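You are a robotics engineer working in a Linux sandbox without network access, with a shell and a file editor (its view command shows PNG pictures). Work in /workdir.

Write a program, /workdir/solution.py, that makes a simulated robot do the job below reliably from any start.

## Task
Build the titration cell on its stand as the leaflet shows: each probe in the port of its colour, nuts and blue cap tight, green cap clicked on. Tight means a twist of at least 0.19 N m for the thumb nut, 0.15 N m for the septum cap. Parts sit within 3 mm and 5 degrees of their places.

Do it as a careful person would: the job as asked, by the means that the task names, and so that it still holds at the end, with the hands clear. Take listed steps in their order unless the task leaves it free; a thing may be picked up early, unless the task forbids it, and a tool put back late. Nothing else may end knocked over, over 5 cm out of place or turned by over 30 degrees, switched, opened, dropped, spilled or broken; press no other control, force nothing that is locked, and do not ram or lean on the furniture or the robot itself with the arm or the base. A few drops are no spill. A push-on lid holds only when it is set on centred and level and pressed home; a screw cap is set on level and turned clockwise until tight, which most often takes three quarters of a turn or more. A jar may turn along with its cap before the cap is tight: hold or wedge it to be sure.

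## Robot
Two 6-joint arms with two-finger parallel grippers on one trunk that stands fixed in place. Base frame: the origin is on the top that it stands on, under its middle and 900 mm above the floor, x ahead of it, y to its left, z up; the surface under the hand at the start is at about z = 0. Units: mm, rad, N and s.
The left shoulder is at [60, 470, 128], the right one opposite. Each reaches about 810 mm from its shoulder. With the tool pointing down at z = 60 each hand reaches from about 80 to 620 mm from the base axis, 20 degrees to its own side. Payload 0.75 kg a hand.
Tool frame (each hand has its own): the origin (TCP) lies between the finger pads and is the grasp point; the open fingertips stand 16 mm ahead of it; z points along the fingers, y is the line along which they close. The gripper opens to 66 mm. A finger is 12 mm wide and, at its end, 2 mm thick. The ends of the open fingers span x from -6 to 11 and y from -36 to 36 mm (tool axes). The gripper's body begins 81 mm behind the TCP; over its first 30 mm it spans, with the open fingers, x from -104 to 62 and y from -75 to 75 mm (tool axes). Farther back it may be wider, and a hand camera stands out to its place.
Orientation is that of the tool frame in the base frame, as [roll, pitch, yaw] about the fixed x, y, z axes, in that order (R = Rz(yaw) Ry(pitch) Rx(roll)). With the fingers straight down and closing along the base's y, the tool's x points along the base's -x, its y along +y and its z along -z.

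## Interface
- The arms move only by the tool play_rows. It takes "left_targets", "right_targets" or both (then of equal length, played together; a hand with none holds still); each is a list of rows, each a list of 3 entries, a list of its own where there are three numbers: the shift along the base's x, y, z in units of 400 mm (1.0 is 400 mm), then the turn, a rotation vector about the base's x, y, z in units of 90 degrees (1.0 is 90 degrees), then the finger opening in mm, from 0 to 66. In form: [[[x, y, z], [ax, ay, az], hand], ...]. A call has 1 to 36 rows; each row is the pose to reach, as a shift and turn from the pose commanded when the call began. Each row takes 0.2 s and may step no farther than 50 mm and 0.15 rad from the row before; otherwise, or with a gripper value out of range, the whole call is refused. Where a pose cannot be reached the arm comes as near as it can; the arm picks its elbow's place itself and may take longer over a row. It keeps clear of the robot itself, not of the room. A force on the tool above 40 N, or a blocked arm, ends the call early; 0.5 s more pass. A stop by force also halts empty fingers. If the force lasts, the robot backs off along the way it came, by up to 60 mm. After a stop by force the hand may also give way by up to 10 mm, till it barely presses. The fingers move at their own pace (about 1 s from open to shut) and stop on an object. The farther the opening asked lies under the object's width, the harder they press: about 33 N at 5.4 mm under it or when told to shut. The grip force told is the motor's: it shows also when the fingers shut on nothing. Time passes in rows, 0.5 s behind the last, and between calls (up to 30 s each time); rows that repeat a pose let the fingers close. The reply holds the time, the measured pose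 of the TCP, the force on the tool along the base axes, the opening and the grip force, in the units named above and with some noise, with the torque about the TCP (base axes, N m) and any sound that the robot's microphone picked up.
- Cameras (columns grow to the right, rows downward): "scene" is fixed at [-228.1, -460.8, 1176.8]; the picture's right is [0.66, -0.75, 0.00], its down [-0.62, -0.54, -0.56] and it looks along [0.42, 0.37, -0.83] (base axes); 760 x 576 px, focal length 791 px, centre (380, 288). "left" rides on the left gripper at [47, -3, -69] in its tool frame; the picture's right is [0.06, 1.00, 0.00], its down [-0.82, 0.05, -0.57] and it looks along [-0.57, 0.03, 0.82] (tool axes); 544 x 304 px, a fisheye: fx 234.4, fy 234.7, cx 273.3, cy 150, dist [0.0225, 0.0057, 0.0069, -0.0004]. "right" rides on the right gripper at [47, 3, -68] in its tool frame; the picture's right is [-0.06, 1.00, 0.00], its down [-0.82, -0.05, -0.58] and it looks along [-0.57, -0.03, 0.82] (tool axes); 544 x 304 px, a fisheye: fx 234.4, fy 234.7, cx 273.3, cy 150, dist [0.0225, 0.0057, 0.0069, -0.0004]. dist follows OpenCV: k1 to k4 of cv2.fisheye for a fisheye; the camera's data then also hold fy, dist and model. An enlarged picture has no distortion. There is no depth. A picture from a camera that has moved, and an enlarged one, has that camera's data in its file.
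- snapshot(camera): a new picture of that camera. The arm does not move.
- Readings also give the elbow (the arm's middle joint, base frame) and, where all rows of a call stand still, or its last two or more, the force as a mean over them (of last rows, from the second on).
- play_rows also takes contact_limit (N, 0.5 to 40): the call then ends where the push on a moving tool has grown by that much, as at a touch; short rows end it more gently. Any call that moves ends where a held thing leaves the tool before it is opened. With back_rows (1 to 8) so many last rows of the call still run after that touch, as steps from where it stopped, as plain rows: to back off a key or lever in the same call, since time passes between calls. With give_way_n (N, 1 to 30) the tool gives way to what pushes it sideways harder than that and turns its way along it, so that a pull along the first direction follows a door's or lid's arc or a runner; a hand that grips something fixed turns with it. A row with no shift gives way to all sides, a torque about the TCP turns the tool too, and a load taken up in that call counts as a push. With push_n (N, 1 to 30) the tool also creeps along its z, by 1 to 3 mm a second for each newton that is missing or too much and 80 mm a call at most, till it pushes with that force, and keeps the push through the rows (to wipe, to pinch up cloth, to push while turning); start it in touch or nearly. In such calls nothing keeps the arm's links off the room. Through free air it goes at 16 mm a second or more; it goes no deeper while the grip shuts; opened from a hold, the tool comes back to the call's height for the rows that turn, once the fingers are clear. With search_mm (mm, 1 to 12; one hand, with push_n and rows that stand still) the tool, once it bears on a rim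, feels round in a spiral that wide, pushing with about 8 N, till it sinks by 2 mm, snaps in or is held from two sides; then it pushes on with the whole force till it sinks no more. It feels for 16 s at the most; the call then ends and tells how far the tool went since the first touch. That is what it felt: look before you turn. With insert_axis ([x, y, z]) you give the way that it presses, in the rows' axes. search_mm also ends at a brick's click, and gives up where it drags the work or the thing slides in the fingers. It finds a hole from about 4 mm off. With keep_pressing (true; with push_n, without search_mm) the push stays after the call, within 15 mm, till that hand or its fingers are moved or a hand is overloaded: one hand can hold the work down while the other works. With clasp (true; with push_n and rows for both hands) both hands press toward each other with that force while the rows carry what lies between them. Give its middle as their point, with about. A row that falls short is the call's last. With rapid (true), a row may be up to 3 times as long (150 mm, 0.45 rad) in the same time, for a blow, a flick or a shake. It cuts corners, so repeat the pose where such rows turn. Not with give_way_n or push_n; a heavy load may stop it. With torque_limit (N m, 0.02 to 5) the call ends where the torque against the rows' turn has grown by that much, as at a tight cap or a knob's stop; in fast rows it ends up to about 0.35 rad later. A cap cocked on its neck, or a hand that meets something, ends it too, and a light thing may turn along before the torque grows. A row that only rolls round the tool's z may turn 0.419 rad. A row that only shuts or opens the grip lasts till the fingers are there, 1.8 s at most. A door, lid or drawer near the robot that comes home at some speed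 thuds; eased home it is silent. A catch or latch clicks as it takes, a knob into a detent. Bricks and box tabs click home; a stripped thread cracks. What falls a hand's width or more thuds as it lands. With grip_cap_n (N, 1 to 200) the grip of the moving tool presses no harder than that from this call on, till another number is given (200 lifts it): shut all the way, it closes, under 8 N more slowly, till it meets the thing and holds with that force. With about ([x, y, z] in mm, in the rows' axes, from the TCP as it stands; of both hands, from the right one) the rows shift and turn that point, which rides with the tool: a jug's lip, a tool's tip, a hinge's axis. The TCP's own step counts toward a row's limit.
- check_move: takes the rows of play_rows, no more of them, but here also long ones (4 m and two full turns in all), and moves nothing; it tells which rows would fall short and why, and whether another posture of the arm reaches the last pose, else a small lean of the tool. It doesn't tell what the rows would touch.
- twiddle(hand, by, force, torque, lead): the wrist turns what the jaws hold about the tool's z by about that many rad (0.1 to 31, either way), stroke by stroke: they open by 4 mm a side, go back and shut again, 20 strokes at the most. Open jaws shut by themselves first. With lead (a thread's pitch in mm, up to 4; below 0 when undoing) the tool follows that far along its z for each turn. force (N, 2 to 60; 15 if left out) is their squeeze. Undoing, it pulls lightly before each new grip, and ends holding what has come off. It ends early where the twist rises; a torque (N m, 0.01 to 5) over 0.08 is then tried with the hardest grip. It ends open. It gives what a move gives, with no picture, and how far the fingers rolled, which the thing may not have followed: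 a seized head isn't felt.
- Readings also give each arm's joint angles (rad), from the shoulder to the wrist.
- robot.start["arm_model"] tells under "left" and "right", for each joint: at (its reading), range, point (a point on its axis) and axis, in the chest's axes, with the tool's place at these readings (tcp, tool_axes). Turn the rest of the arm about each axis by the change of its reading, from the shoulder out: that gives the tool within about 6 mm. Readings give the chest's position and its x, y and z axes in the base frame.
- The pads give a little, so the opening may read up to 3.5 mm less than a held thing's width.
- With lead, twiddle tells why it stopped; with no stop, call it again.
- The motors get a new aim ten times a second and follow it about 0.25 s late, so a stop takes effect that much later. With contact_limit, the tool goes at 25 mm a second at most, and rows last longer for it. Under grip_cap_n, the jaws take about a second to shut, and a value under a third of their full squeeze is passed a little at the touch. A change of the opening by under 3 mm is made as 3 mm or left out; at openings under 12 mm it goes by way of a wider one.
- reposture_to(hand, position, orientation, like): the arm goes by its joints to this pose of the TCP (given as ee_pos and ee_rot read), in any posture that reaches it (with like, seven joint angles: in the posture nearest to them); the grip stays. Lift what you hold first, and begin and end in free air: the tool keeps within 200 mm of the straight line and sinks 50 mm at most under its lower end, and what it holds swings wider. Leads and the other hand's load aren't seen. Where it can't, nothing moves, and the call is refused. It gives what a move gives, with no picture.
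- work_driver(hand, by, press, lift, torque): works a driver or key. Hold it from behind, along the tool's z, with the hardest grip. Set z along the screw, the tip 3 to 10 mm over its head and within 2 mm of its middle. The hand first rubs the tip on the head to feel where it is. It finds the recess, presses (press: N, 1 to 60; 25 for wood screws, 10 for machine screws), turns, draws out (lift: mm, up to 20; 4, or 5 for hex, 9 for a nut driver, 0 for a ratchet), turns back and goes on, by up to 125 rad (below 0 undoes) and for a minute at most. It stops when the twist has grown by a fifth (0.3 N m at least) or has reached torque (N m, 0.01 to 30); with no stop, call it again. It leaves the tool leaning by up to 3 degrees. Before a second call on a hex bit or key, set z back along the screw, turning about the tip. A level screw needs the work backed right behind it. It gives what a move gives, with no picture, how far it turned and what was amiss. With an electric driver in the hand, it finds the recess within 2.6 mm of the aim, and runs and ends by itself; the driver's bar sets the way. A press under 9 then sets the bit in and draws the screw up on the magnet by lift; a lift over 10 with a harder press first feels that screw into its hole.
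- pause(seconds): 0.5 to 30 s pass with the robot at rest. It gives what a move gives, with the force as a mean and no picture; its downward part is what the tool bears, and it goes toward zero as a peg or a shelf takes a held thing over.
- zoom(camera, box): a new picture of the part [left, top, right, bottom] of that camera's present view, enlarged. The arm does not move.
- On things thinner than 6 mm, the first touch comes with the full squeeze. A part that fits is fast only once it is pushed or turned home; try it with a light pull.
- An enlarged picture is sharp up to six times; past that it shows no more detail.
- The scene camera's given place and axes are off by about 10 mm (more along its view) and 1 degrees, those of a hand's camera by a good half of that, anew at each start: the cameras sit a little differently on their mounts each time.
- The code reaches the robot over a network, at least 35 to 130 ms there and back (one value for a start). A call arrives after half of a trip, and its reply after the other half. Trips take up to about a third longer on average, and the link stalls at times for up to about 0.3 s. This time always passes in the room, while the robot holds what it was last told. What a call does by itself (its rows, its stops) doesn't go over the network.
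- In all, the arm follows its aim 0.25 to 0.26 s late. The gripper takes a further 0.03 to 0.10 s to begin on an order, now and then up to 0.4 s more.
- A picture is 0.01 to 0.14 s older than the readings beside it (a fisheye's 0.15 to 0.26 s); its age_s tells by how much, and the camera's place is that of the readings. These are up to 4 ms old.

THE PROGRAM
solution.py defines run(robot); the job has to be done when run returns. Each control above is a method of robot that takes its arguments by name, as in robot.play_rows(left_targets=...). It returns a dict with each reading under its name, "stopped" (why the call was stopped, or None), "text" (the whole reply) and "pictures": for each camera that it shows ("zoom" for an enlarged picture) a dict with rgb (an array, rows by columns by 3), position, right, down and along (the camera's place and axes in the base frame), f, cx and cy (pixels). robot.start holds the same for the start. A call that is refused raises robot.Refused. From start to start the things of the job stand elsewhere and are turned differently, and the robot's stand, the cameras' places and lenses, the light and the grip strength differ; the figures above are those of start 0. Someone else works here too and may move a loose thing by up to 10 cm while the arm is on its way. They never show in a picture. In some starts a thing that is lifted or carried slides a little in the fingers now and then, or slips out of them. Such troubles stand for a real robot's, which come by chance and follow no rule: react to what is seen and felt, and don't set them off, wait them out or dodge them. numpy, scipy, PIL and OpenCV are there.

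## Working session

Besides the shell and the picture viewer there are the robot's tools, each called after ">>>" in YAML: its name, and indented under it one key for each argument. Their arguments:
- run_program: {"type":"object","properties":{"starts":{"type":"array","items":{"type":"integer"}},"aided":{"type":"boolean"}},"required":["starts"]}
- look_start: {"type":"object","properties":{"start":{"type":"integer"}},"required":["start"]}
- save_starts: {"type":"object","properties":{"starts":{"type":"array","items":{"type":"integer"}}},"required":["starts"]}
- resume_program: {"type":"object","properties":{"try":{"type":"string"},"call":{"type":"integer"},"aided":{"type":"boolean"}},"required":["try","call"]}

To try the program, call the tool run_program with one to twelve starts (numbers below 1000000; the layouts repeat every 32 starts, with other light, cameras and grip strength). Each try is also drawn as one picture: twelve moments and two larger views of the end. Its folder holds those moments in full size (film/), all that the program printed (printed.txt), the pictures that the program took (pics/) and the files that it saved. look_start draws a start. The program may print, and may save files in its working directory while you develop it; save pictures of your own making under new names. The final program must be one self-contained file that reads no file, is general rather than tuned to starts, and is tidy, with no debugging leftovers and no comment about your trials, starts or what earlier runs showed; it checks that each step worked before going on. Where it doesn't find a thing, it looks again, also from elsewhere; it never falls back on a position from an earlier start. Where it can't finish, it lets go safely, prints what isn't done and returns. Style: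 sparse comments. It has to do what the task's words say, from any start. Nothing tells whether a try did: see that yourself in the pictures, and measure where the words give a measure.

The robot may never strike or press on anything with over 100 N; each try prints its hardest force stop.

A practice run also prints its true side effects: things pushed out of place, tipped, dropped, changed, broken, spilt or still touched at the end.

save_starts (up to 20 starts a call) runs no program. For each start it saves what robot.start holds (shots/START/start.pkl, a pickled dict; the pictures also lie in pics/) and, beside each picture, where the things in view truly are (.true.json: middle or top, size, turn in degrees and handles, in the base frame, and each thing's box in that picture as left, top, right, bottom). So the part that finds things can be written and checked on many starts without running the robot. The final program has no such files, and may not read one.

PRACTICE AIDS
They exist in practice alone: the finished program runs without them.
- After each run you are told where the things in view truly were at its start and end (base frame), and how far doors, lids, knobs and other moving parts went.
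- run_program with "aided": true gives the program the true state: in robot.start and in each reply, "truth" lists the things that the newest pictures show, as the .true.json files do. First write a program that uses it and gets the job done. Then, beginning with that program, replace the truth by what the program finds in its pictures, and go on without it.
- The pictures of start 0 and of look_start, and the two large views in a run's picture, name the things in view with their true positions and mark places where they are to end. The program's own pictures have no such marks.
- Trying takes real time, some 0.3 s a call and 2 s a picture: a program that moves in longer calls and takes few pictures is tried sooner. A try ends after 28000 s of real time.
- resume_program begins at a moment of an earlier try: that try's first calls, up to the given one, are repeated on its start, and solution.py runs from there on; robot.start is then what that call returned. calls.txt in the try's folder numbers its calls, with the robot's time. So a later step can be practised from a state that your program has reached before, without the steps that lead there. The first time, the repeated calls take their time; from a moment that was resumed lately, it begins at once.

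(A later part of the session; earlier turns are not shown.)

```bash
cd /workdir; ls; wc -l src/* dev/*; cat src/00_geom.py src/10_shapes.py
```

```text
dev
mont.py
pics
runs
shots
solution.py
src
start0
tmp
       98 src/00_geom.py
      150 src/10_shapes.py
       76 src/15_parts.py
      168 src/20_vision.py
      126 src/25_robot.py
       89 src/30_belief.py
      302 src/35_world.py
      168 src/40_arm.py
      360 src/45_plan.py
      263 src/50_job.py
        5 src/90_run.py
       13 dev/a5.py
       16 dev/a6.py
       36 dev/base0.py
        4 dev/build.py
     1032 dev/c1.pkl
       79 dev/c1.py
        7 dev/c2.py
     1032 dev/c3.pkl
       56 dev/c3.py
       24 dev/cl.py
   887791 dev/coll.pkl
       26 dev/coll.py
       34 dev/d1.py
        8 dev/d2.py
       44 dev/d3.py
       58 dev/d4.py
        7 dev/d4pose.py
       53 dev/dims.py
       24 dev/e1.py
       34 dev/e2.py
       28 dev/e3.py
       26 dev/e4.py
       23 dev/e5.py
       22 dev/e6.py
       32 dev/e7.py
       25 dev/f1.py
       21 dev/g1.py
       19 dev/g2.py
      575 dev/guard.pkl
       11 dev/k1.py
        7 dev/lay.py
        9 dev/lay2.py
        3 dev/lg.sh
       62 dev/lib.py
       99 dev/log.py
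       22 dev/m0.py
       24 dev/m1.py
        8 dev/m2.py
       16 dev/m3.py
       51 dev/p1.py
        6 dev/rp.py
        4 dev/scenecams.pkl
        2 dev/sub.py
       17 dev/t1.py
       31 dev/t10.py
       29 dev/t2.py
       32 dev/t3.py
       14 dev/t4.py
       11 dev/t5.py
       23 dev/t6.py
       12 dev/t7.py
       19 dev/t8.py
       17 dev/t9.py
       20 dev/v1.py
       21 dev/v2.py
       89 dev/vis0.py
      388 dev/worlds.pkl
       19 dev/worlds.py
   894020 total
"""Builds the titration cell. Units: mm, rad, N. A twist is (rotation, shift)."""
from collections import namedtuple
from functools import cache
from itertools import islice, product, takewhile

import cv2
import numpy as np
from scipy.spatial import ConvexHull
from scipy.spatial.transform import Rotation

cv2.setNumThreads(1)
DEG = np.pi / 180
EX, EY, EZ = np.eye(3)
norm = np.linalg.norm


class Trouble(Exception):
    """A step did not work."""


# ---------------------------------------------------------------- geometry

def unit(v):
    return v / np.maximum(norm(v, axis=-1, keepdims=True), 1e-12)


def dot(a, b):
    return (a * b).sum(-1)


def cross(a, b):
    return a[..., [1, 2, 0]] * b[..., [2, 0, 1]] - a[..., [2, 0, 1]] * b[..., [1, 2, 0]]


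def wrap(angle):
    return (angle + np.pi) % (2 * np.pi) - np.pi


def polar(radius, angle, z=0.0):
    return np.array([radius * np.cos(angle), radius * np.sin(angle), z])


def pose(shift=(0, 0, 0), turn=None):
    T = np.eye(4)
    T[:3, 3] = shift
    if turn is not None:
        T[:3, :3] = cv2.Rodrigues(np.asarray(turn, float))[0]
    return T


def rot(turn):
    return pose(turn=turn)


def exp(twist):
    return pose(twist[3:], twist[:3])


def log(T):
    return np.concatenate([Rotation.from_matrix(T[:3, :3]).as_rotvec(), T[:3, 3]])


def inv(T):
    out = np.eye(4)
    out[:3, :3] = T[:3, :3].T
    out[:3, 3] = -T[:3, 3] @ T[:3, :3]
    return out


def carry(T, points):
    return np.asarray(points) @ T[:3, :3].T + T[:3, 3]


def adjoint(T):
    x, y, z = T[:3, 3]
    out = np.zeros((6, 6))
    out[:3, :3] = out[3:, 3:] = T[:3, :3]
    out[3:, :3] = np.array([[0, -z, y], [z, 0, -x], [-y, x, 0]]) @ T[:3, :3]
    return out


def angle_between(a, b):
    return np.arccos(np.clip(unit(a) @ unit(b), -1, 1))


def swing(a, b):
    """The shortest turn that takes direction a to direction b."""
    return unit(cross(a, b)) * angle_between(a, b)


def yaw_of(T):
    return np.arctan2(T[1, 0], T[0, 0])


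def thin(count, most):
    return np.linspace(0, count - 1, min(count, most)).round().astype(int)


# ---------------------------------------------------------------- shapes

def tint(r, g, b, enough):
    """Colour step from outside to inside of an edge, scaled so that 1 is a clear edge."""
    return np.array([r, g, b]) / enough


RED, ORANGE = tint(1, -.5, -.5, .09), tint(1, -.2, -.8, .09)
YELLOW, GREEN = tint(.55, .45, -1, .09), tint(-.8, 1, -.2, .06)
BLUE, BEIGE = tint(-.7, -.3, 1, .07), tint(.55, .45, -1, .016)
BLACK, GREY = tint(-1, -1, -1, .27), tint(-1, -1, -1, .15)
STEEL, SLATE = tint(-1, -.9, -.5, .1), tint(-1, -.8, .6, .06)
WHITE, GLASS = tint(1, 1, 1, .07), tint(-1, .85, 0, .02)


def circle(radius, z, at=(0, 0), n=48):
    a = np.arange(n) * 2 * np.pi / n
    return np.c_[at[0] + radius * np.cos(a), at[1] + radius * np.sin(a), np.full(n, float(z))]


def rim(radius, z, colour, at=(0, 0), out=(1, 0), faces=((0, 1), (0, -1))):
    """Edge samples of a circle, by default a painted one. Directions are (outward, upward)."""
    n = int(np.clip(radius * 3, 16, 96))
    radial = circle(1, 0, n=n)
    out, n1, n2 = (unit(radial * r + EZ * up) for r, up in (out, *faces))
    return np.stack([circle(radius, z, at, n), cross(EZ, radial) * 8 * radius / n, out, n1, n2,
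                     np.tile(colour, (n, 1))], 1)


class Solid:
    """A convex body, perhaps with a bore. Each edge sample holds its point, its stretch of
    the edge, the outward direction, the normals of its two faces and its colour step."""

    def __init__(self, corners, colour=None, rough=None, bore=0, lip=(0, 0), at=(0, 0)):
        self.corners = np.array(corners if rough is None else rough, float)
        self.colour, self.bore, self.at = colour, bore, np.array(at)
        self.hull = ConvexHull(self.corners)
        self.planes = np.unique(self.hull.equations.round(5), axis=0)
        self.low, self.high = self.corners.min(0), self.corners.max(0)
        self.middle = (self.low + self.high) / 2
        self.radius = norm(self.corners - self.middle, axis=1).max()
        self.edges = np.zeros((0, 6, 3))
        if colour is not None:
            self.edges = np.concatenate([self.sample_edges(ConvexHull(corners)), *self.lips(lip)])

    def sample_edges(self, hull):
        face = np.repeat(np.arange(len(hull.simplices)), 3)
        side = np.tile(np.arange(3), len(hull.simplices))
        other = hull.neighbors[face, side]
        n1, n2 = hull.equations[face, :3], hull.equations[other, :3]
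        a, b = (hull.points[hull.simplices[face, (side + k) % 3]] for k in (1, 2))
        rows = np.flatnonzero((face < other) & (dot(n1, n2) < 1 - 1e-6))
        count = np.ceil(norm(b - a, axis=1)[rows] / np.clip(self.radius / 16, 1.2, 12))
        share = np.concatenate([(np.arange(c) + .5) / c for c in count])[:, None]
        i = np.repeat(rows, count.astype(int))
        stretch = (b - a)[i] / np.repeat(count, count.astype(int))[:, None]
        return np.stack([a[i] + share * (b - a)[i], stretch, unit(n1 + n2)[i],
                         n1[i], n2[i], np.tile(self.colour, (len(i), 1))], 1)

    def lips(self, bevels):
        """The edges of the bore's bevels at its lower and upper end."""
        return [rim(self.bore + wider, z, self.colour, self.at, np.add(*faces), faces)
                for end, up, bevel in zip((self.low[2], self.high[2]), (-1, 1), bevels) if self.bore
                for wider, z, *faces in ((0, end - up * bevel, (-1, 0), (-1, up)),
                                         (bevel, end, (-1, up), (0, up)))]

    def hides(self, points, eye, grow, behind=False):
        """Which lines from the points to the eye pass through the body."""
        ray = eye - points
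        depth = points @ self.planes[:, :3].T + self.planes[:, 3] - grow
        rate = ray @ self.planes[:, :3].T
        t = -depth / np.where(abs(rate) < 1e-9, 1e-9, rate)
        enter = np.maximum(np.where(rate < 0, t, -9).max(1), np.where(behind, -9, 0))
        leave = np.minimum(np.where(rate >= 0, t, 9).min(1), 1)
        hit = enter < leave
        if self.bore:
            ends = [norm(points[:, :2] + ray[:, :2] * t[:, None] - self.at, axis=1)
                    for t in (enter, leave)]
            hit &= np.maximum(*ends) > self.bore - grow + (grow < 0) * .6
        return hit

    def distance(self, points):
        """How far the points lie outside the body (at least), below zero inside it."""
        out = (points @ self.planes[:, :3].T + self.planes[:, 3]).max(1)
        return np.maximum(out, self.bore - norm(points[:, :2] - self.at, axis=1)) if self.bore else out

    def surface(self, step):
        out = []
        for a, b, c in self.corners[self.hull.simplices]:
            n = int(max(norm(a - b), norm(b - c), norm(c - a)) / step * 1.5) + 1
            i, j = np.nonzero(np.add.outer(np.arange(n + 1), np.arange(n + 1)) <= n)
            out.append(a + np.outer(i / n, b - a) + np.outer(j / n, c - a))
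        out = np.vstack([self.corners, *out])
        if self.bore:
            out = out[norm(out[:, :2] - self.at, axis=1) > self.bore]
        return out[np.unique((out / step).round(), axis=0, return_index=True)[1]]


def lathe(profile, colour=None, at=(0, 0), **more):
    fine, rough = (np.vstack([circle(r, z, at, n) for r, z in profile])
                   for n in (48, 24 if profile[0][0] > 20 else 12))
    return Solid(fine, colour, rough, at=at, **more)


def drum(radius, z0, z1, bevel, colour=None, **more):
    return lathe([(radius - bevel, z0), (radius, z0 + bevel), (radius, z1 - bevel),
                  (radius - bevel, z1)], colour, **more)


def block(xs, ys, zs, colour=None, bevel=0.0, place=np.eye(4)):
    corners = np.array(list(product(xs, ys, zs)), float)
    inward = np.sign(corners.mean(0) - corners) * bevel
    return Solid(carry(place, np.vstack([corners + inward * (1 - e) for e in np.eye(3)])), colour)


class Shape:
    """Solids and painted edges. turn is the angle after which it looks alike (0: round)."""

    def __init__(self, solids, marks=(), turn=0.0, trim=None):
        self.solids, self.turn = solids, turn
        self.edges = np.concatenate([s.edges for s in solids] + list(marks))
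        if trim:
            self.edges = self.edges[trim(self.edges[:, 0])]
        self.corners = np.vstack([s.corners for s in solids])
        self.middle = (self.corners.min(0) + self.corners.max(0)) / 2
        self.radius = norm(self.corners - self.middle, axis=1).max()
        self.width, self.height = 2 * self.corners[:, 0].max(), self.corners[:, 2].max()

    @cache
    def surface(self, step):
        return np.vstack([solid.surface(step) for solid in self.solids])

    def distance(self, points):
        return np.min([solid.distance(points) for solid in self.solids], axis=0)

    def outline(self, eye, most):
        """Visible edge points, the normals of their planes of sight, their colour steps."""
        point, along, out, n1, n2, colour = self.edges.transpose(1, 0, 2)
        sight = unit(eye - point)
        keep = np.flatnonzero(dot(n1, sight) * dot(n2, sight) < 0)
        length = np.cumsum(norm(cross(along[keep], sight[keep]), axis=1))
        keep = keep[np.unique(np.searchsorted(length, np.linspace(0, length[-1:].sum(), most)[1:-1]))] \
            if len(keep) else keep
        for solid in self.solids:
            alike = (colour[keep] == solid.colour).all(1) & (dot(n1[keep], n2[keep]) > -.99)
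            keep = keep[~solid.hides(point[keep], eye, -.35, alike)]
        normal = unit(cross(along[keep], sight[keep]))
        return point[keep], normal * np.sign(dot(normal, out[keep]))[:, None], colour[keep]
```

```bash
cd /workdir; cat src/15_parts.py src/20_vision.py
```

```text
# ---------------------------------------------------------------- the parts

DECK, HEAD_HEIGHT, ROD_TOP, PLATE = 36.0, 125.0, 153.0, 14.4
RODS = [polar(66, a * DEG)[:2] for a in (90, 210, 330)]
PORTS = {name: polar(30, a * DEG)[:2] for name, a in
         (("electrode", 45), ("drying tube", 135), ("dosing tip", 225), ("drain tube", 315))}
SLOTS = {"drain tube": (-75, 80, 8), "drying tube": (-25, 80, 61),
         "dosing tip": (25, 80, 8), "electrode": (75, 80, 8)}


def stand_shape():
    solids = [block((-80, 80), (-85, 85), (0, DECK), BEIGE, 3.8),
              lathe([(46.2, DECK), (46.2, DECK + 6)], SLATE, bore=39.2, lip=(0, 2))]
    solids += [lathe([(3, DECK), (3, ROD_TOP - 2), (1.8, ROD_TOP)], STEEL, at) for at in RODS]
    return Shape(solids, turn=2 * np.pi)


def head_shape():
    plan = np.array([carry(rot(a * DEG * EZ), [x, y, 0])[:2] for a in (0, 120, 240)
                     for x, y in ((3.2, 77.6), (-3.2, 77.6), (8.6, 74.4), (-8.6, 74.4), (0, -53))])
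    plate = Solid([(x, y, z) for x, y in plan for z in (0, PLATE)], GREY)
    marks = []
    for at, colour, inner in zip(PORTS.values(), (BLUE, GREEN, YELLOW, RED), (7.5, 8.5, 6, 6)):
        marks += [rim(inner + 4, PLATE, colour, at), rim(inner, PLATE, colour, at, (-1, 0))]
    return Shape([plate, drum(10.5, PLATE - 1, 32, .8)], marks, 2 * np.pi)


def rack_shape():
    legs = [block((x - 3.8, x + 3.8), (60.3, 99.7), (3, 60), GREY) for x in (-101, 101)]
    return Shape([block((-125, 125), (-110, 110), (0, 3), GREY),
                  block((-104.8, 104.8), (60.3, 99.7), (59, 74.5), GREY, 1), *legs], turn=2 * np.pi)


def glass_shape(colour):
    return Shape([lathe([(29.2, 19), (47.2, 40), (47.2, 81.3)], colour),
                  lathe([(29.2, 0), (29.2, 19)], colour)])


def cross_shape():
    turns = np.eye(4), rot(EZ * np.pi / 2)
    return Shape([block((-18.3, 18.3), (-4.3, 4.3), (9.5, 11.5), WHITE, .9, T) for T in turns]
                 + [block((-19, 19), (-5, 5), (0, 9), None, 1, T) for T in turns], turn=np.pi / 2)


def tube_probe(colour):
    return Shape([lathe([(7.05, 66), (7.05, 108.5), (5.55, 110)], colour), drum(2, 0, 66, .5)])


def drying_tube_shape():
    solids = [lathe([(12.1, 16.2), (12.1, 26.7)], GREEN), lathe([(12.1, 26.7), (12.1, 67)], ORANGE),
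              drum(12, 66.8, 71, .1), drum(8.7, 71, 80, .5), drum(6.5, 0, 16, .5)]
    return Shape(solids, [rim(12.1, z, colour, out=(0, 1), faces=((1, 0), (-1, 0)))
                          for z, colour in ((26.7, GREEN), (66.9, ORANGE))])


SHAPES = {
    "stand": stand_shape(),
    "rack": rack_shape(),
    "head": head_shape(),
    "seal ring": Shape([drum(50, 7, 12, .6, ORANGE, bore=39), drum(42.6, 0, 7, .6, ORANGE, bore=39)]),
    "centring ring": Shape([drum(38.8, 0, 16, 1, BLACK, bore=30.65, lip=(1.45, 1.45))]),
    "glass": glass_shape(GLASS),
    "blue cap": Shape([drum(15.65, 0, 21.2, 1, BLUE)], [rim(5.4, 21.2, BLACK)]),
    "green cap": Shape([lathe([(12, 0), (12.4, .5), (12.4, 13.3), (10.6, 15.1)], GREEN),
                        drum(3, 15, 19, .8, GREEN)]),
    "septum": Shape([drum(9.7, 6.1, 14, .7, RED), drum(6.1, 0, 6.1, 1.1, RED)]),
    "nut": Shape([drum(13.2, 6, 17, .85, BLACK), drum(7, 0, 6, .3)], [rim(3.3, 17, BLACK)]),
    "cross": cross_shape(),
    "drain tube": tube_probe(RED),
    "dosing tip": tube_probe(YELLOW),
    "electrode": Shape([lathe([(8, 66), (8, 107), (6.9, 108.1)], BLUE), drum(4.8, 108, 118, .8),
                        drum(5, 0, 66, .5)]),
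    "drying tube": drying_tube_shape(),
}


# ---------------------------------------------------------------- pictures

def balance_of(rgb):
    """Gains that turn the table, the most common bright surface, grey."""
    pixels = cv2.blur(rgb, (5, 5))[::4, ::4].reshape(-1, 3).astype(float) + 1
    level = pixels.mean(1)
    pixels = pixels[(level > np.percentile(level, 55)) & (pixels.max(1) < 252)]
    return 1 / np.median(pixels / pixels.mean(1, keepdims=True), axis=0)


class Picture:
    def __init__(self, data, balance):
        axes = np.array([data["right"], data["down"], data["along"]]).T
        self.stated = pose(data["position"], Rotation.from_matrix(axes).as_rotvec())
        self.f = data["f"]
        self.centre = np.array([data["cx"], data["cy"]]) - .5
        self.size = np.array(data["rgb"].shape[1::-1])
        image = data["rgb"].astype(np.float32) * balance.astype(np.float32)
        self.levels = [cv2.GaussianBlur(image, (0, 0), .6)]
        for _ in range(4):
            self.levels.append(cv2.pyrDown(self.levels[-1]))

    def pixel(self, points):
        return points[..., :2] / np.maximum(points[..., 2:], 1) * self.f + self.centre

    def inside(self, uv, border=3):
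        return ((uv > border) & (uv < self.size - border)).all(-1)

    def sample(self, uv, level=0):
        grid = (uv.reshape(len(uv), -1, 2) / 2 ** level).astype(np.float32, copy=False)
        out = cv2.remap(self.levels[level], grid, None, cv2.INTER_LINEAR,
                        borderMode=cv2.BORDER_REPLICATE)
        return out.reshape(*uv.shape[:-1], 3)

    def project(self, T, points, normals):
        """Pixels, outward picture normals and pixels per mm of edge points."""
        points, normals = carry(T, points), (normals @ T[:3, :3].T)[:, :2]
        length = np.maximum(norm(normals, axis=1), 1e-6)
        return self.pixel(points), normals / length[:, None], self.f / np.maximum(points[:, 2], 1) / length

    def support(self, uv, normals, colours, gap):
        """How clearly (-1 to 1) each edge shows at each of its places uv[edge, place]."""
        level = int(np.clip(np.log2(gap), 0, 4))
        across = (normals[:, None] * gap).astype(np.float32)
        inner, outer = self.sample(uv - across, level), self.sample(uv + across, level)
        step = ((inner - outer) @ colours[:, :, None].astype(np.float32))[..., 0]
        return np.clip(step / (2 * (inner[..., 1] + outer[..., 1]) + 40), -1, 1)

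    def find_edges(self, uv, normals, colours, reach):
        """Offsets along the normals to the best edges, and their strengths."""
        offsets = np.arange(-reach - 2, reach + 2.1, .5)
        line = uv[:, None] + normals[:, None] * offsets[:, None]
        along = normals[:, None, ::-1] * (1, -1)
        profile = sum(self.sample(line + along * k) for k in (-1.2, 0, 1.2)) / 3
        step = ((profile[:, :-4] - profile[:, 4:]) @ colours[:, :, None])[..., 0]
        step /= 2 * profile.mean((1, 2))[:, None] + 20
        left, middle, right = step[:, :-2], step[:, 1:-1], step[:, 2:]
        offsets = offsets[3:-3]
        strength = np.where((middle >= left) & (middle > right), middle, 0).clip(0)
        best = np.arange(len(uv)), (np.sqrt(strength) * np.exp(-.7 * (offsets / reach) ** 2)).argmax(1)
        bend = np.minimum(left - 2 * middle + right, -1e-9)[best]
        return offsets[best[1]] + np.clip(.25 * (left - right)[best] / bend, -.5, .5), strength[best]


def in_view(picture, T, points, blockers):
    """Which points of a thing at T (camera frame) show in the picture."""
    points = carry(T, points)
    seen = picture.inside(picture.pixel(points)) & (points[:, 2] > 15)
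    length = dot(points, points)

    def passes(body, place, grow):
        middle = carry(place, body.middle)
        miss = points * np.clip(points @ middle / length, 0, 1)[:, None] - middle
        return seen & (dot(miss, miss) < (body.radius + grow) ** 2)

    for shape, place, grow in blockers:
        if seen.any() and passes(shape, place, grow).any():
            back = inv(place)
            for solid in shape.solids:
                near = passes(solid, place, grow)
                if near.any():
                    seen[near] = ~solid.hides(carry(back, points[near]), back[:3, 3], grow)
    return seen


class Match:
    """Fit of a shape to a picture, from a guess T (camera frame) with covariance spread."""

    def __init__(self, picture, shape, T, spread, blockers):
        self.picture, self.shape, self.guess, self.blockers = picture, shape, T, blockers
        self.spread = spread + np.diag([1e-10] * 3 + [1e-6] * 3)
        self.prior = np.linalg.inv(self.spread)
        self.twist, self.info = np.zeros(6), np.zeros((6, 6))
        self.score = self.shown = self.count = self.surprise = 0
        if not self.gather():
            return
        reach = self.shift()
        for k in range(6):
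            if k in (0, 3) and not self.gather():
                return
            self.refine(max(1.5, reach * .62 ** k))
        self.surprise = self.twist @ self.prior @ self.twist

    @property
    def T(self):
        return self.guess @ exp(self.twist)

    def gather(self):
        edges = self.shape.outline(inv(self.T)[:3, 3], 260)
        seen = in_view(self.picture, self.T, edges[0], self.blockers)
        self.points, self.normals, self.colours = (e[seen] for e in edges)
        self.count, self.shown = seen.sum(), seen.sum() / max(len(seen), 1)
        return self.count >= 12

    def lay_out(self):
        uv, normals, scale = self.picture.project(self.T, self.points, self.normals)
        return uv, normals, scale, np.c_[cross(self.points, self.normals), self.normals] * scale[:, None]

    def shift(self):
        """Slides the outline over the picture, in several sizes or turns if these are in doubt.
        Returns how far its edges may still be off."""
        uv, normals, _, J = self.lay_out()
        slide = np.linalg.solve(normals.T @ normals + np.eye(2) * .01, normals.T @ J)
        root = np.linalg.cholesky(self.spread)
        _, doubts, modes = np.linalg.svd((J - normals @ slide) @ root / np.sqrt(len(J)), full_matrices=False)
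        count = min(int(doubts[0] / 1.5), 4)
        mode = root @ modes[0] * (count > 0)
        doubts[0] /= 2 * count + 1
        reach, spread = np.clip(2.5 * norm(doubts), 2.5, 9), self.spread - np.outer(mode, mode) * .9
        cover = slide @ spread @ slide.T + np.eye(2) * .5
        span = np.minimum(3.5 * np.sqrt(np.diag(cover)), 110)
        if span.max() < 5 and not count:
            return max(reach, span.max())
        gap = np.clip(span.max() / 14, 1.3, min(4, np.ptp(uv, axis=0).max() / 7 + 1.3))
        gap = max(gap, doubts[0]) if count else gap
        steps = [np.arange(-(s // gap), s // gap + 1) * gap for s in span]
        grid = np.stack(np.meshgrid(*steps), -1).reshape(-1, 2)
        i, weight, best = thin(len(uv), 70), np.linalg.inv(cover), -np.inf
        for k in np.arange(-count, count + 1) * 2.8 / (count + .5):
            uv, normals, _ = self.picture.project(self.guess @ exp(mode * k), self.points[i], self.normals[i])
            score = self.picture.support(uv[:, None] + grid, normals, self.colours[i], gap).mean(0)
            score -= .008 * (dot(grid @ weight, grid) + k * k)
            if score.max() > best:
                best, self.twist = score.max(), mode * k + spread @ slide.T @ weight @ grid[score.argmax()]
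        return max(reach, 1.5 * gap)

    def refine(self, reach):
        uv, normals, scale, J = self.lay_out()
        offset, strength = self.picture.find_edges(uv, normals, self.colours, reach)
        noise = np.hypot(max(.25, reach / 6), .1 * scale)
        trust = np.clip(strength, 0, 1) * (strength > .3) / noise ** 2 * min(1, 24 / len(uv))
        # A seventh unknown takes up that edges show a little outside or inside their places.
        J = np.c_[J, np.hypot(.2, .08 * scale)]
        prior = np.eye(7)
        prior[:6, :6] = self.prior
        step = np.zeros(7)
        for k in range(5):
            miss = offset - J @ step
            weight = trust / (1 + (miss / np.maximum(2 * noise, reach / (k + 1))) ** 2) ** 2
            H = J.T @ (J * weight[:, None])
            step = np.linalg.solve(H + prior, J.T @ (weight * offset) - prior[:, :6] @ self.twist)
        self.twist = self.twist + step[:6]
        self.info = H[:6, :6] - np.outer(H[6, :6], H[6, :6]) / (H[6, 6] + 1)
        self.miss = (offset - J @ step) / scale
        self.fits = np.clip(strength / .7, 0, 1) * (abs(offset - J @ step) < np.maximum(.8, .4 * scale))
        self.score = self.fits.mean()
```

```bash
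cd /workdir; cat src/25_robot.py src/30_belief.py
```

```text
# ---------------------------------------------------------------- the robot's build

SIDES = {"left": 1, "right": -1}
SIGNS = {"left": np.array([-1, 1, 1, -1, 1, -1]), "right": np.ones(6)}
AXES = np.array([EZ, EY, EY, EZ, EY, EZ])
LINKS = np.array([(0, 0, 0), (0, 0, 0), (59.55, 0, 300), (0, 0, 200), (0, 0, 100), (0, 0, 199.8)])
# The joints' range for the left arm; the robot's body limits the first.
LOWEST = np.array([-1.335, -1.7, .5, -1.7, -1.6, -2.95])
HIGHEST = np.array([1.13, 1.19, 3.0, 1.7, 2.1, 2.95])
SPARE = np.array([.02, .1, .1, .1, .1, .15])
DOWN = np.diag([-1.0, 1, -1, 1])
TIP = 16.0


def shoulder(side):
    return np.array([60.0, 470.0 * SIDES[side], 128.0])


def chain(side, q):
    frames, T = [], pose(shoulder(side))
    for link, axis, angle in zip(LINKS, AXES, q):
        T = T @ pose(link, axis * angle)
        frames.append(T)
    return np.array(frames)


def joint_twists(frames, about=np.zeros(3)):
    axes = (frames[:, :3, :3] @ AXES[:, :, None])[..., 0]
    return np.vstack([axes.T, cross(axes, about - frames[:, :3, 3]).T])


def gravity_load(frames):
    """The torque (N m) that the arm's own weight puts on each joint."""
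    load = np.zeros(6)
    for link, at, newtons in ((1, (20, 0, 200), 8), (2, (0, 0, 150), 6), (5, (-8, 0, -130), 9)):
        load[:link + 1] -= joint_twists(frames, carry(frames[link], at))[5, :link + 1] * newtons / 1000
    return load


def solve_joints(side, T):
    """Joint angles with the elbow up and the forearm rolled least, or None out of reach."""
    x, y, z = carry(T, [0, 0, -LINKS[5, 2]]) - shoulder(side)
    upper, fore, crook = norm(LINKS[2]), 300.0, np.arctan2(LINKS[2, 0], LINKS[2, 2])
    bend = (x * x + y * y + z * z - upper ** 2 - fore ** 2) / (2 * upper * fore)
    if abs(bend) >= 1:
        return None
    bend, waist = np.arccos(bend), np.arctan2(y, x)
    lean = np.arctan2(np.hypot(x, y), z) - np.arctan2(fore * np.sin(bend), upper + fore * np.cos(bend))
    R = (rot(EZ * waist) @ rot(EY * (lean + bend)))[:3, :3].T @ T[:3, :3]
    way = 1 if R[0, 2] >= 0 else -1
    twist = np.arctan2(way * R[1, 2], way * R[0, 2])
    pitch = way * np.arccos(np.clip(R[2, 2], -1, 1))
    roll = yaw_of((rot(EZ * twist) @ rot(EY * pitch))[:3, :3].T @ R)
    return np.array([waist, lean - crook, bend + crook, twist, pitch, roll])


def pose_miss(T, goal):
    """Turn and shift from T to goal, in the base's axes."""
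    return np.concatenate([log(goal @ inv(T))[:3], goal[:3, 3] - T[:3, 3]])


def follow(side, q, goal, part=np.eye(4), any_yaw=False):
    """Joint angles near q that bring part, a pose in the tool frame, to goal."""
    scale = np.array([200, 200, 0 if any_yaw else 200, 1, 1, 1])
    for _ in range(3):
        frames = chain(side, q)
        T = frames[-1] @ part
        miss = pose_miss(T, goal)
        if any_yaw:
            miss[:3] = swing(T[:3, 2], goal[:3, 2])
        J = joint_twists(frames, T[:3, 3]) * scale[:, None]
        q = q + np.linalg.solve(J.T @ J + np.eye(6) * 9, J.T @ (miss * scale))
    return q


def reach(side, place):
    return norm((place - shoulder(side))[..., :2], axis=-1)


def joint_travel(a, b):
    """About how far (mm) any part of the arm goes between two postures."""
    turn = b - a
    return norm(turn * (550, 450, 330, 200, 150, 110))


def posture(side, radius, bearing, z, tilt=0.0, roll=0.0):
    """Joint angles for a tool that leans outward from the shoulder by tilt."""
    place = shoulder(side) * (1, 1, 0) + polar(radius, bearing, z)
    return solve_joints(side, pose(place, EZ * bearing) @ rot(-EY * tilt) @ DOWN @ rot(EZ * roll))


def finger(width, side, back=-30):
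    """A finger from its tip back to z = back."""
    tip = np.array([(x, y, TIP) for x in (-1.5, 8.6) for y in (-.12, 1.08)])
    root = np.array([(x, y, -30) for x in (-18.2, 18.4) for y in (4.6, 19.8)])
    corners = np.vstack([tip, tip + (root - tip) * (TIP - back) / (TIP + 30)])
    return (corners + EY * width / 2) * (1, side, 1)


def fingertips(width):
    return Shape([Solid(finger(width, side), BLACK) for side in (1, -1)], trim=lambda p: p[:, 2] > -22)


@cache
def finger_shapes(width):
    roots = [block((-28, 25), side * (width / 2 + np.array([6, 30])), (-82, -50)) for side in (1, -1)]
    return Shape([Solid(finger(width, side, -52)) for side in (1, -1)] + roots)


def strut(a, b, radius):
    a, b = np.array(a, float), np.array(b, float)
    ends = np.vstack([circle(radius, z, n=8) for z in (0, norm(b - a))])
    return Solid(carry(pose(a, swing(EZ, b - a)), ends))


HAND = Shape([block((-29, 23), (-75, 75), (-104, -81)), block((-32, 36), (-40, 40), (-205, -100)),
              block((-104, -30), (-25, 25), (-152, -98)), block((22, 64), (-16, 16), (-112, -66))])
FOREARM = Shape([block((-28, 28), (-48, 48), (-30, 70)), block((-25, 25), (-34, 34), (70, 315))])
UPPER_ARM = Shape([block((-30, 30), (-55, 55), (-25, 60)), block((-20, 20), (-25, 25), (60, 270)),
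                   block((-20, 85), (-42, 42), (270, 325))])
FOOT = Shape([lathe([(112, 0), (112, 22), (72, 45), (66, 180)], at=(8, 0)),
              block((-205, -60), (-48, 48), (0, 45))])
MAST = Shape([drum(48, 0, 75, 1, at=(8, 0)), strut((8, 0, 60), (-153, 5, 568), 26),
              strut((-153, 5, 568), (-105, 10, 690), 45), block((-160, -40), (-85, 95), (650, 740))])


# ---------------------------------------------------------------- what is believed

def spread(tilt=0.0, yaw=0.0, side=0.0, up=0.0):
    return np.array([tilt * DEG, tilt * DEG, yaw * DEG, side, side, up])


class Belief:
    """One Kalman filter over the errors of the arms, the cameras and the places of all things."""
    SIZE = 200

    def __init__(self):
        self.P = np.zeros((self.SIZE, self.SIZE))
        self.members, self.used = [], 0

    def enrol(self, member, size):
        member.index = slice(self.used, self.used + size)
        self.used += size
        self.members.append(member)

    def relate(self, frame, thing):
        """The thing's pose in the frame, and how its error (own axes) hangs on the state."""
        T = thing.T
        J = adjoint(inv(T)) @ (thing.jacobian() - frame.jacobian())
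        return inv(frame.T) @ T, J

    def correct(self, J, info, pull):
        """Takes in a measure of J x, in information form."""
        PJ = self.P @ J.T
        mix = np.linalg.inv(np.eye(len(J)) + info @ J @ PJ)
        change = PJ @ mix @ pull
        self.P -= PJ @ mix @ info @ PJ.T
        # Large corrections leave errors of second order behind.
        self.P = (self.P + self.P.T) / 2 + np.diag((.04 * change) ** 2)
        for member in self.members:
            member.nudge(change[member.index])

    def blend(self, index, rows, sigma=0.0):
        """Replaces the errors at index by rows @ state plus fresh noise."""
        self.P[index] = rows @ self.P
        self.P[:, index] = self.P @ rows.T
        self.P[index, index] += np.diag(np.ones(len(rows)) * sigma ** 2)


class Ground:
    T = np.eye(4)

    def jacobian(self):
        return np.zeros((6, Belief.SIZE))


GROUND = Ground()


class Frame:
    """An uncertain pose relative to a parent."""

    def __init__(self, belief, parent=GROUND, local=np.eye(4), sigma=0.0):
        self.belief = belief
        belief.enrol(self, 6)
        self.reset(parent, local, sigma)

    @property
    def T(self):
        return self.parent.T @ self.local

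    def jacobian(self):
        J = self.parent.jacobian()
        J[:, self.index] += adjoint(self.T)
        return J

    def nudge(self, change):
        self.local = self.local @ exp(change)

    def loosen(self, sigma, keep=1.0):
        self.belief.blend(self.index, np.eye(Belief.SIZE)[self.index] * keep, sigma)

    def reset(self, parent, local, sigma):
        self.parent, self.local = parent, local
        self.loosen(sigma, 0.0)

    def attach(self, parent):
        self.local, J = self.belief.relate(parent, self)
        self.belief.blend(self.index, J)
        self.parent = parent

    def rides_on(self, frame):
        return self.parent is frame or isinstance(self.parent, Frame) and self.parent.rides_on(frame)
```

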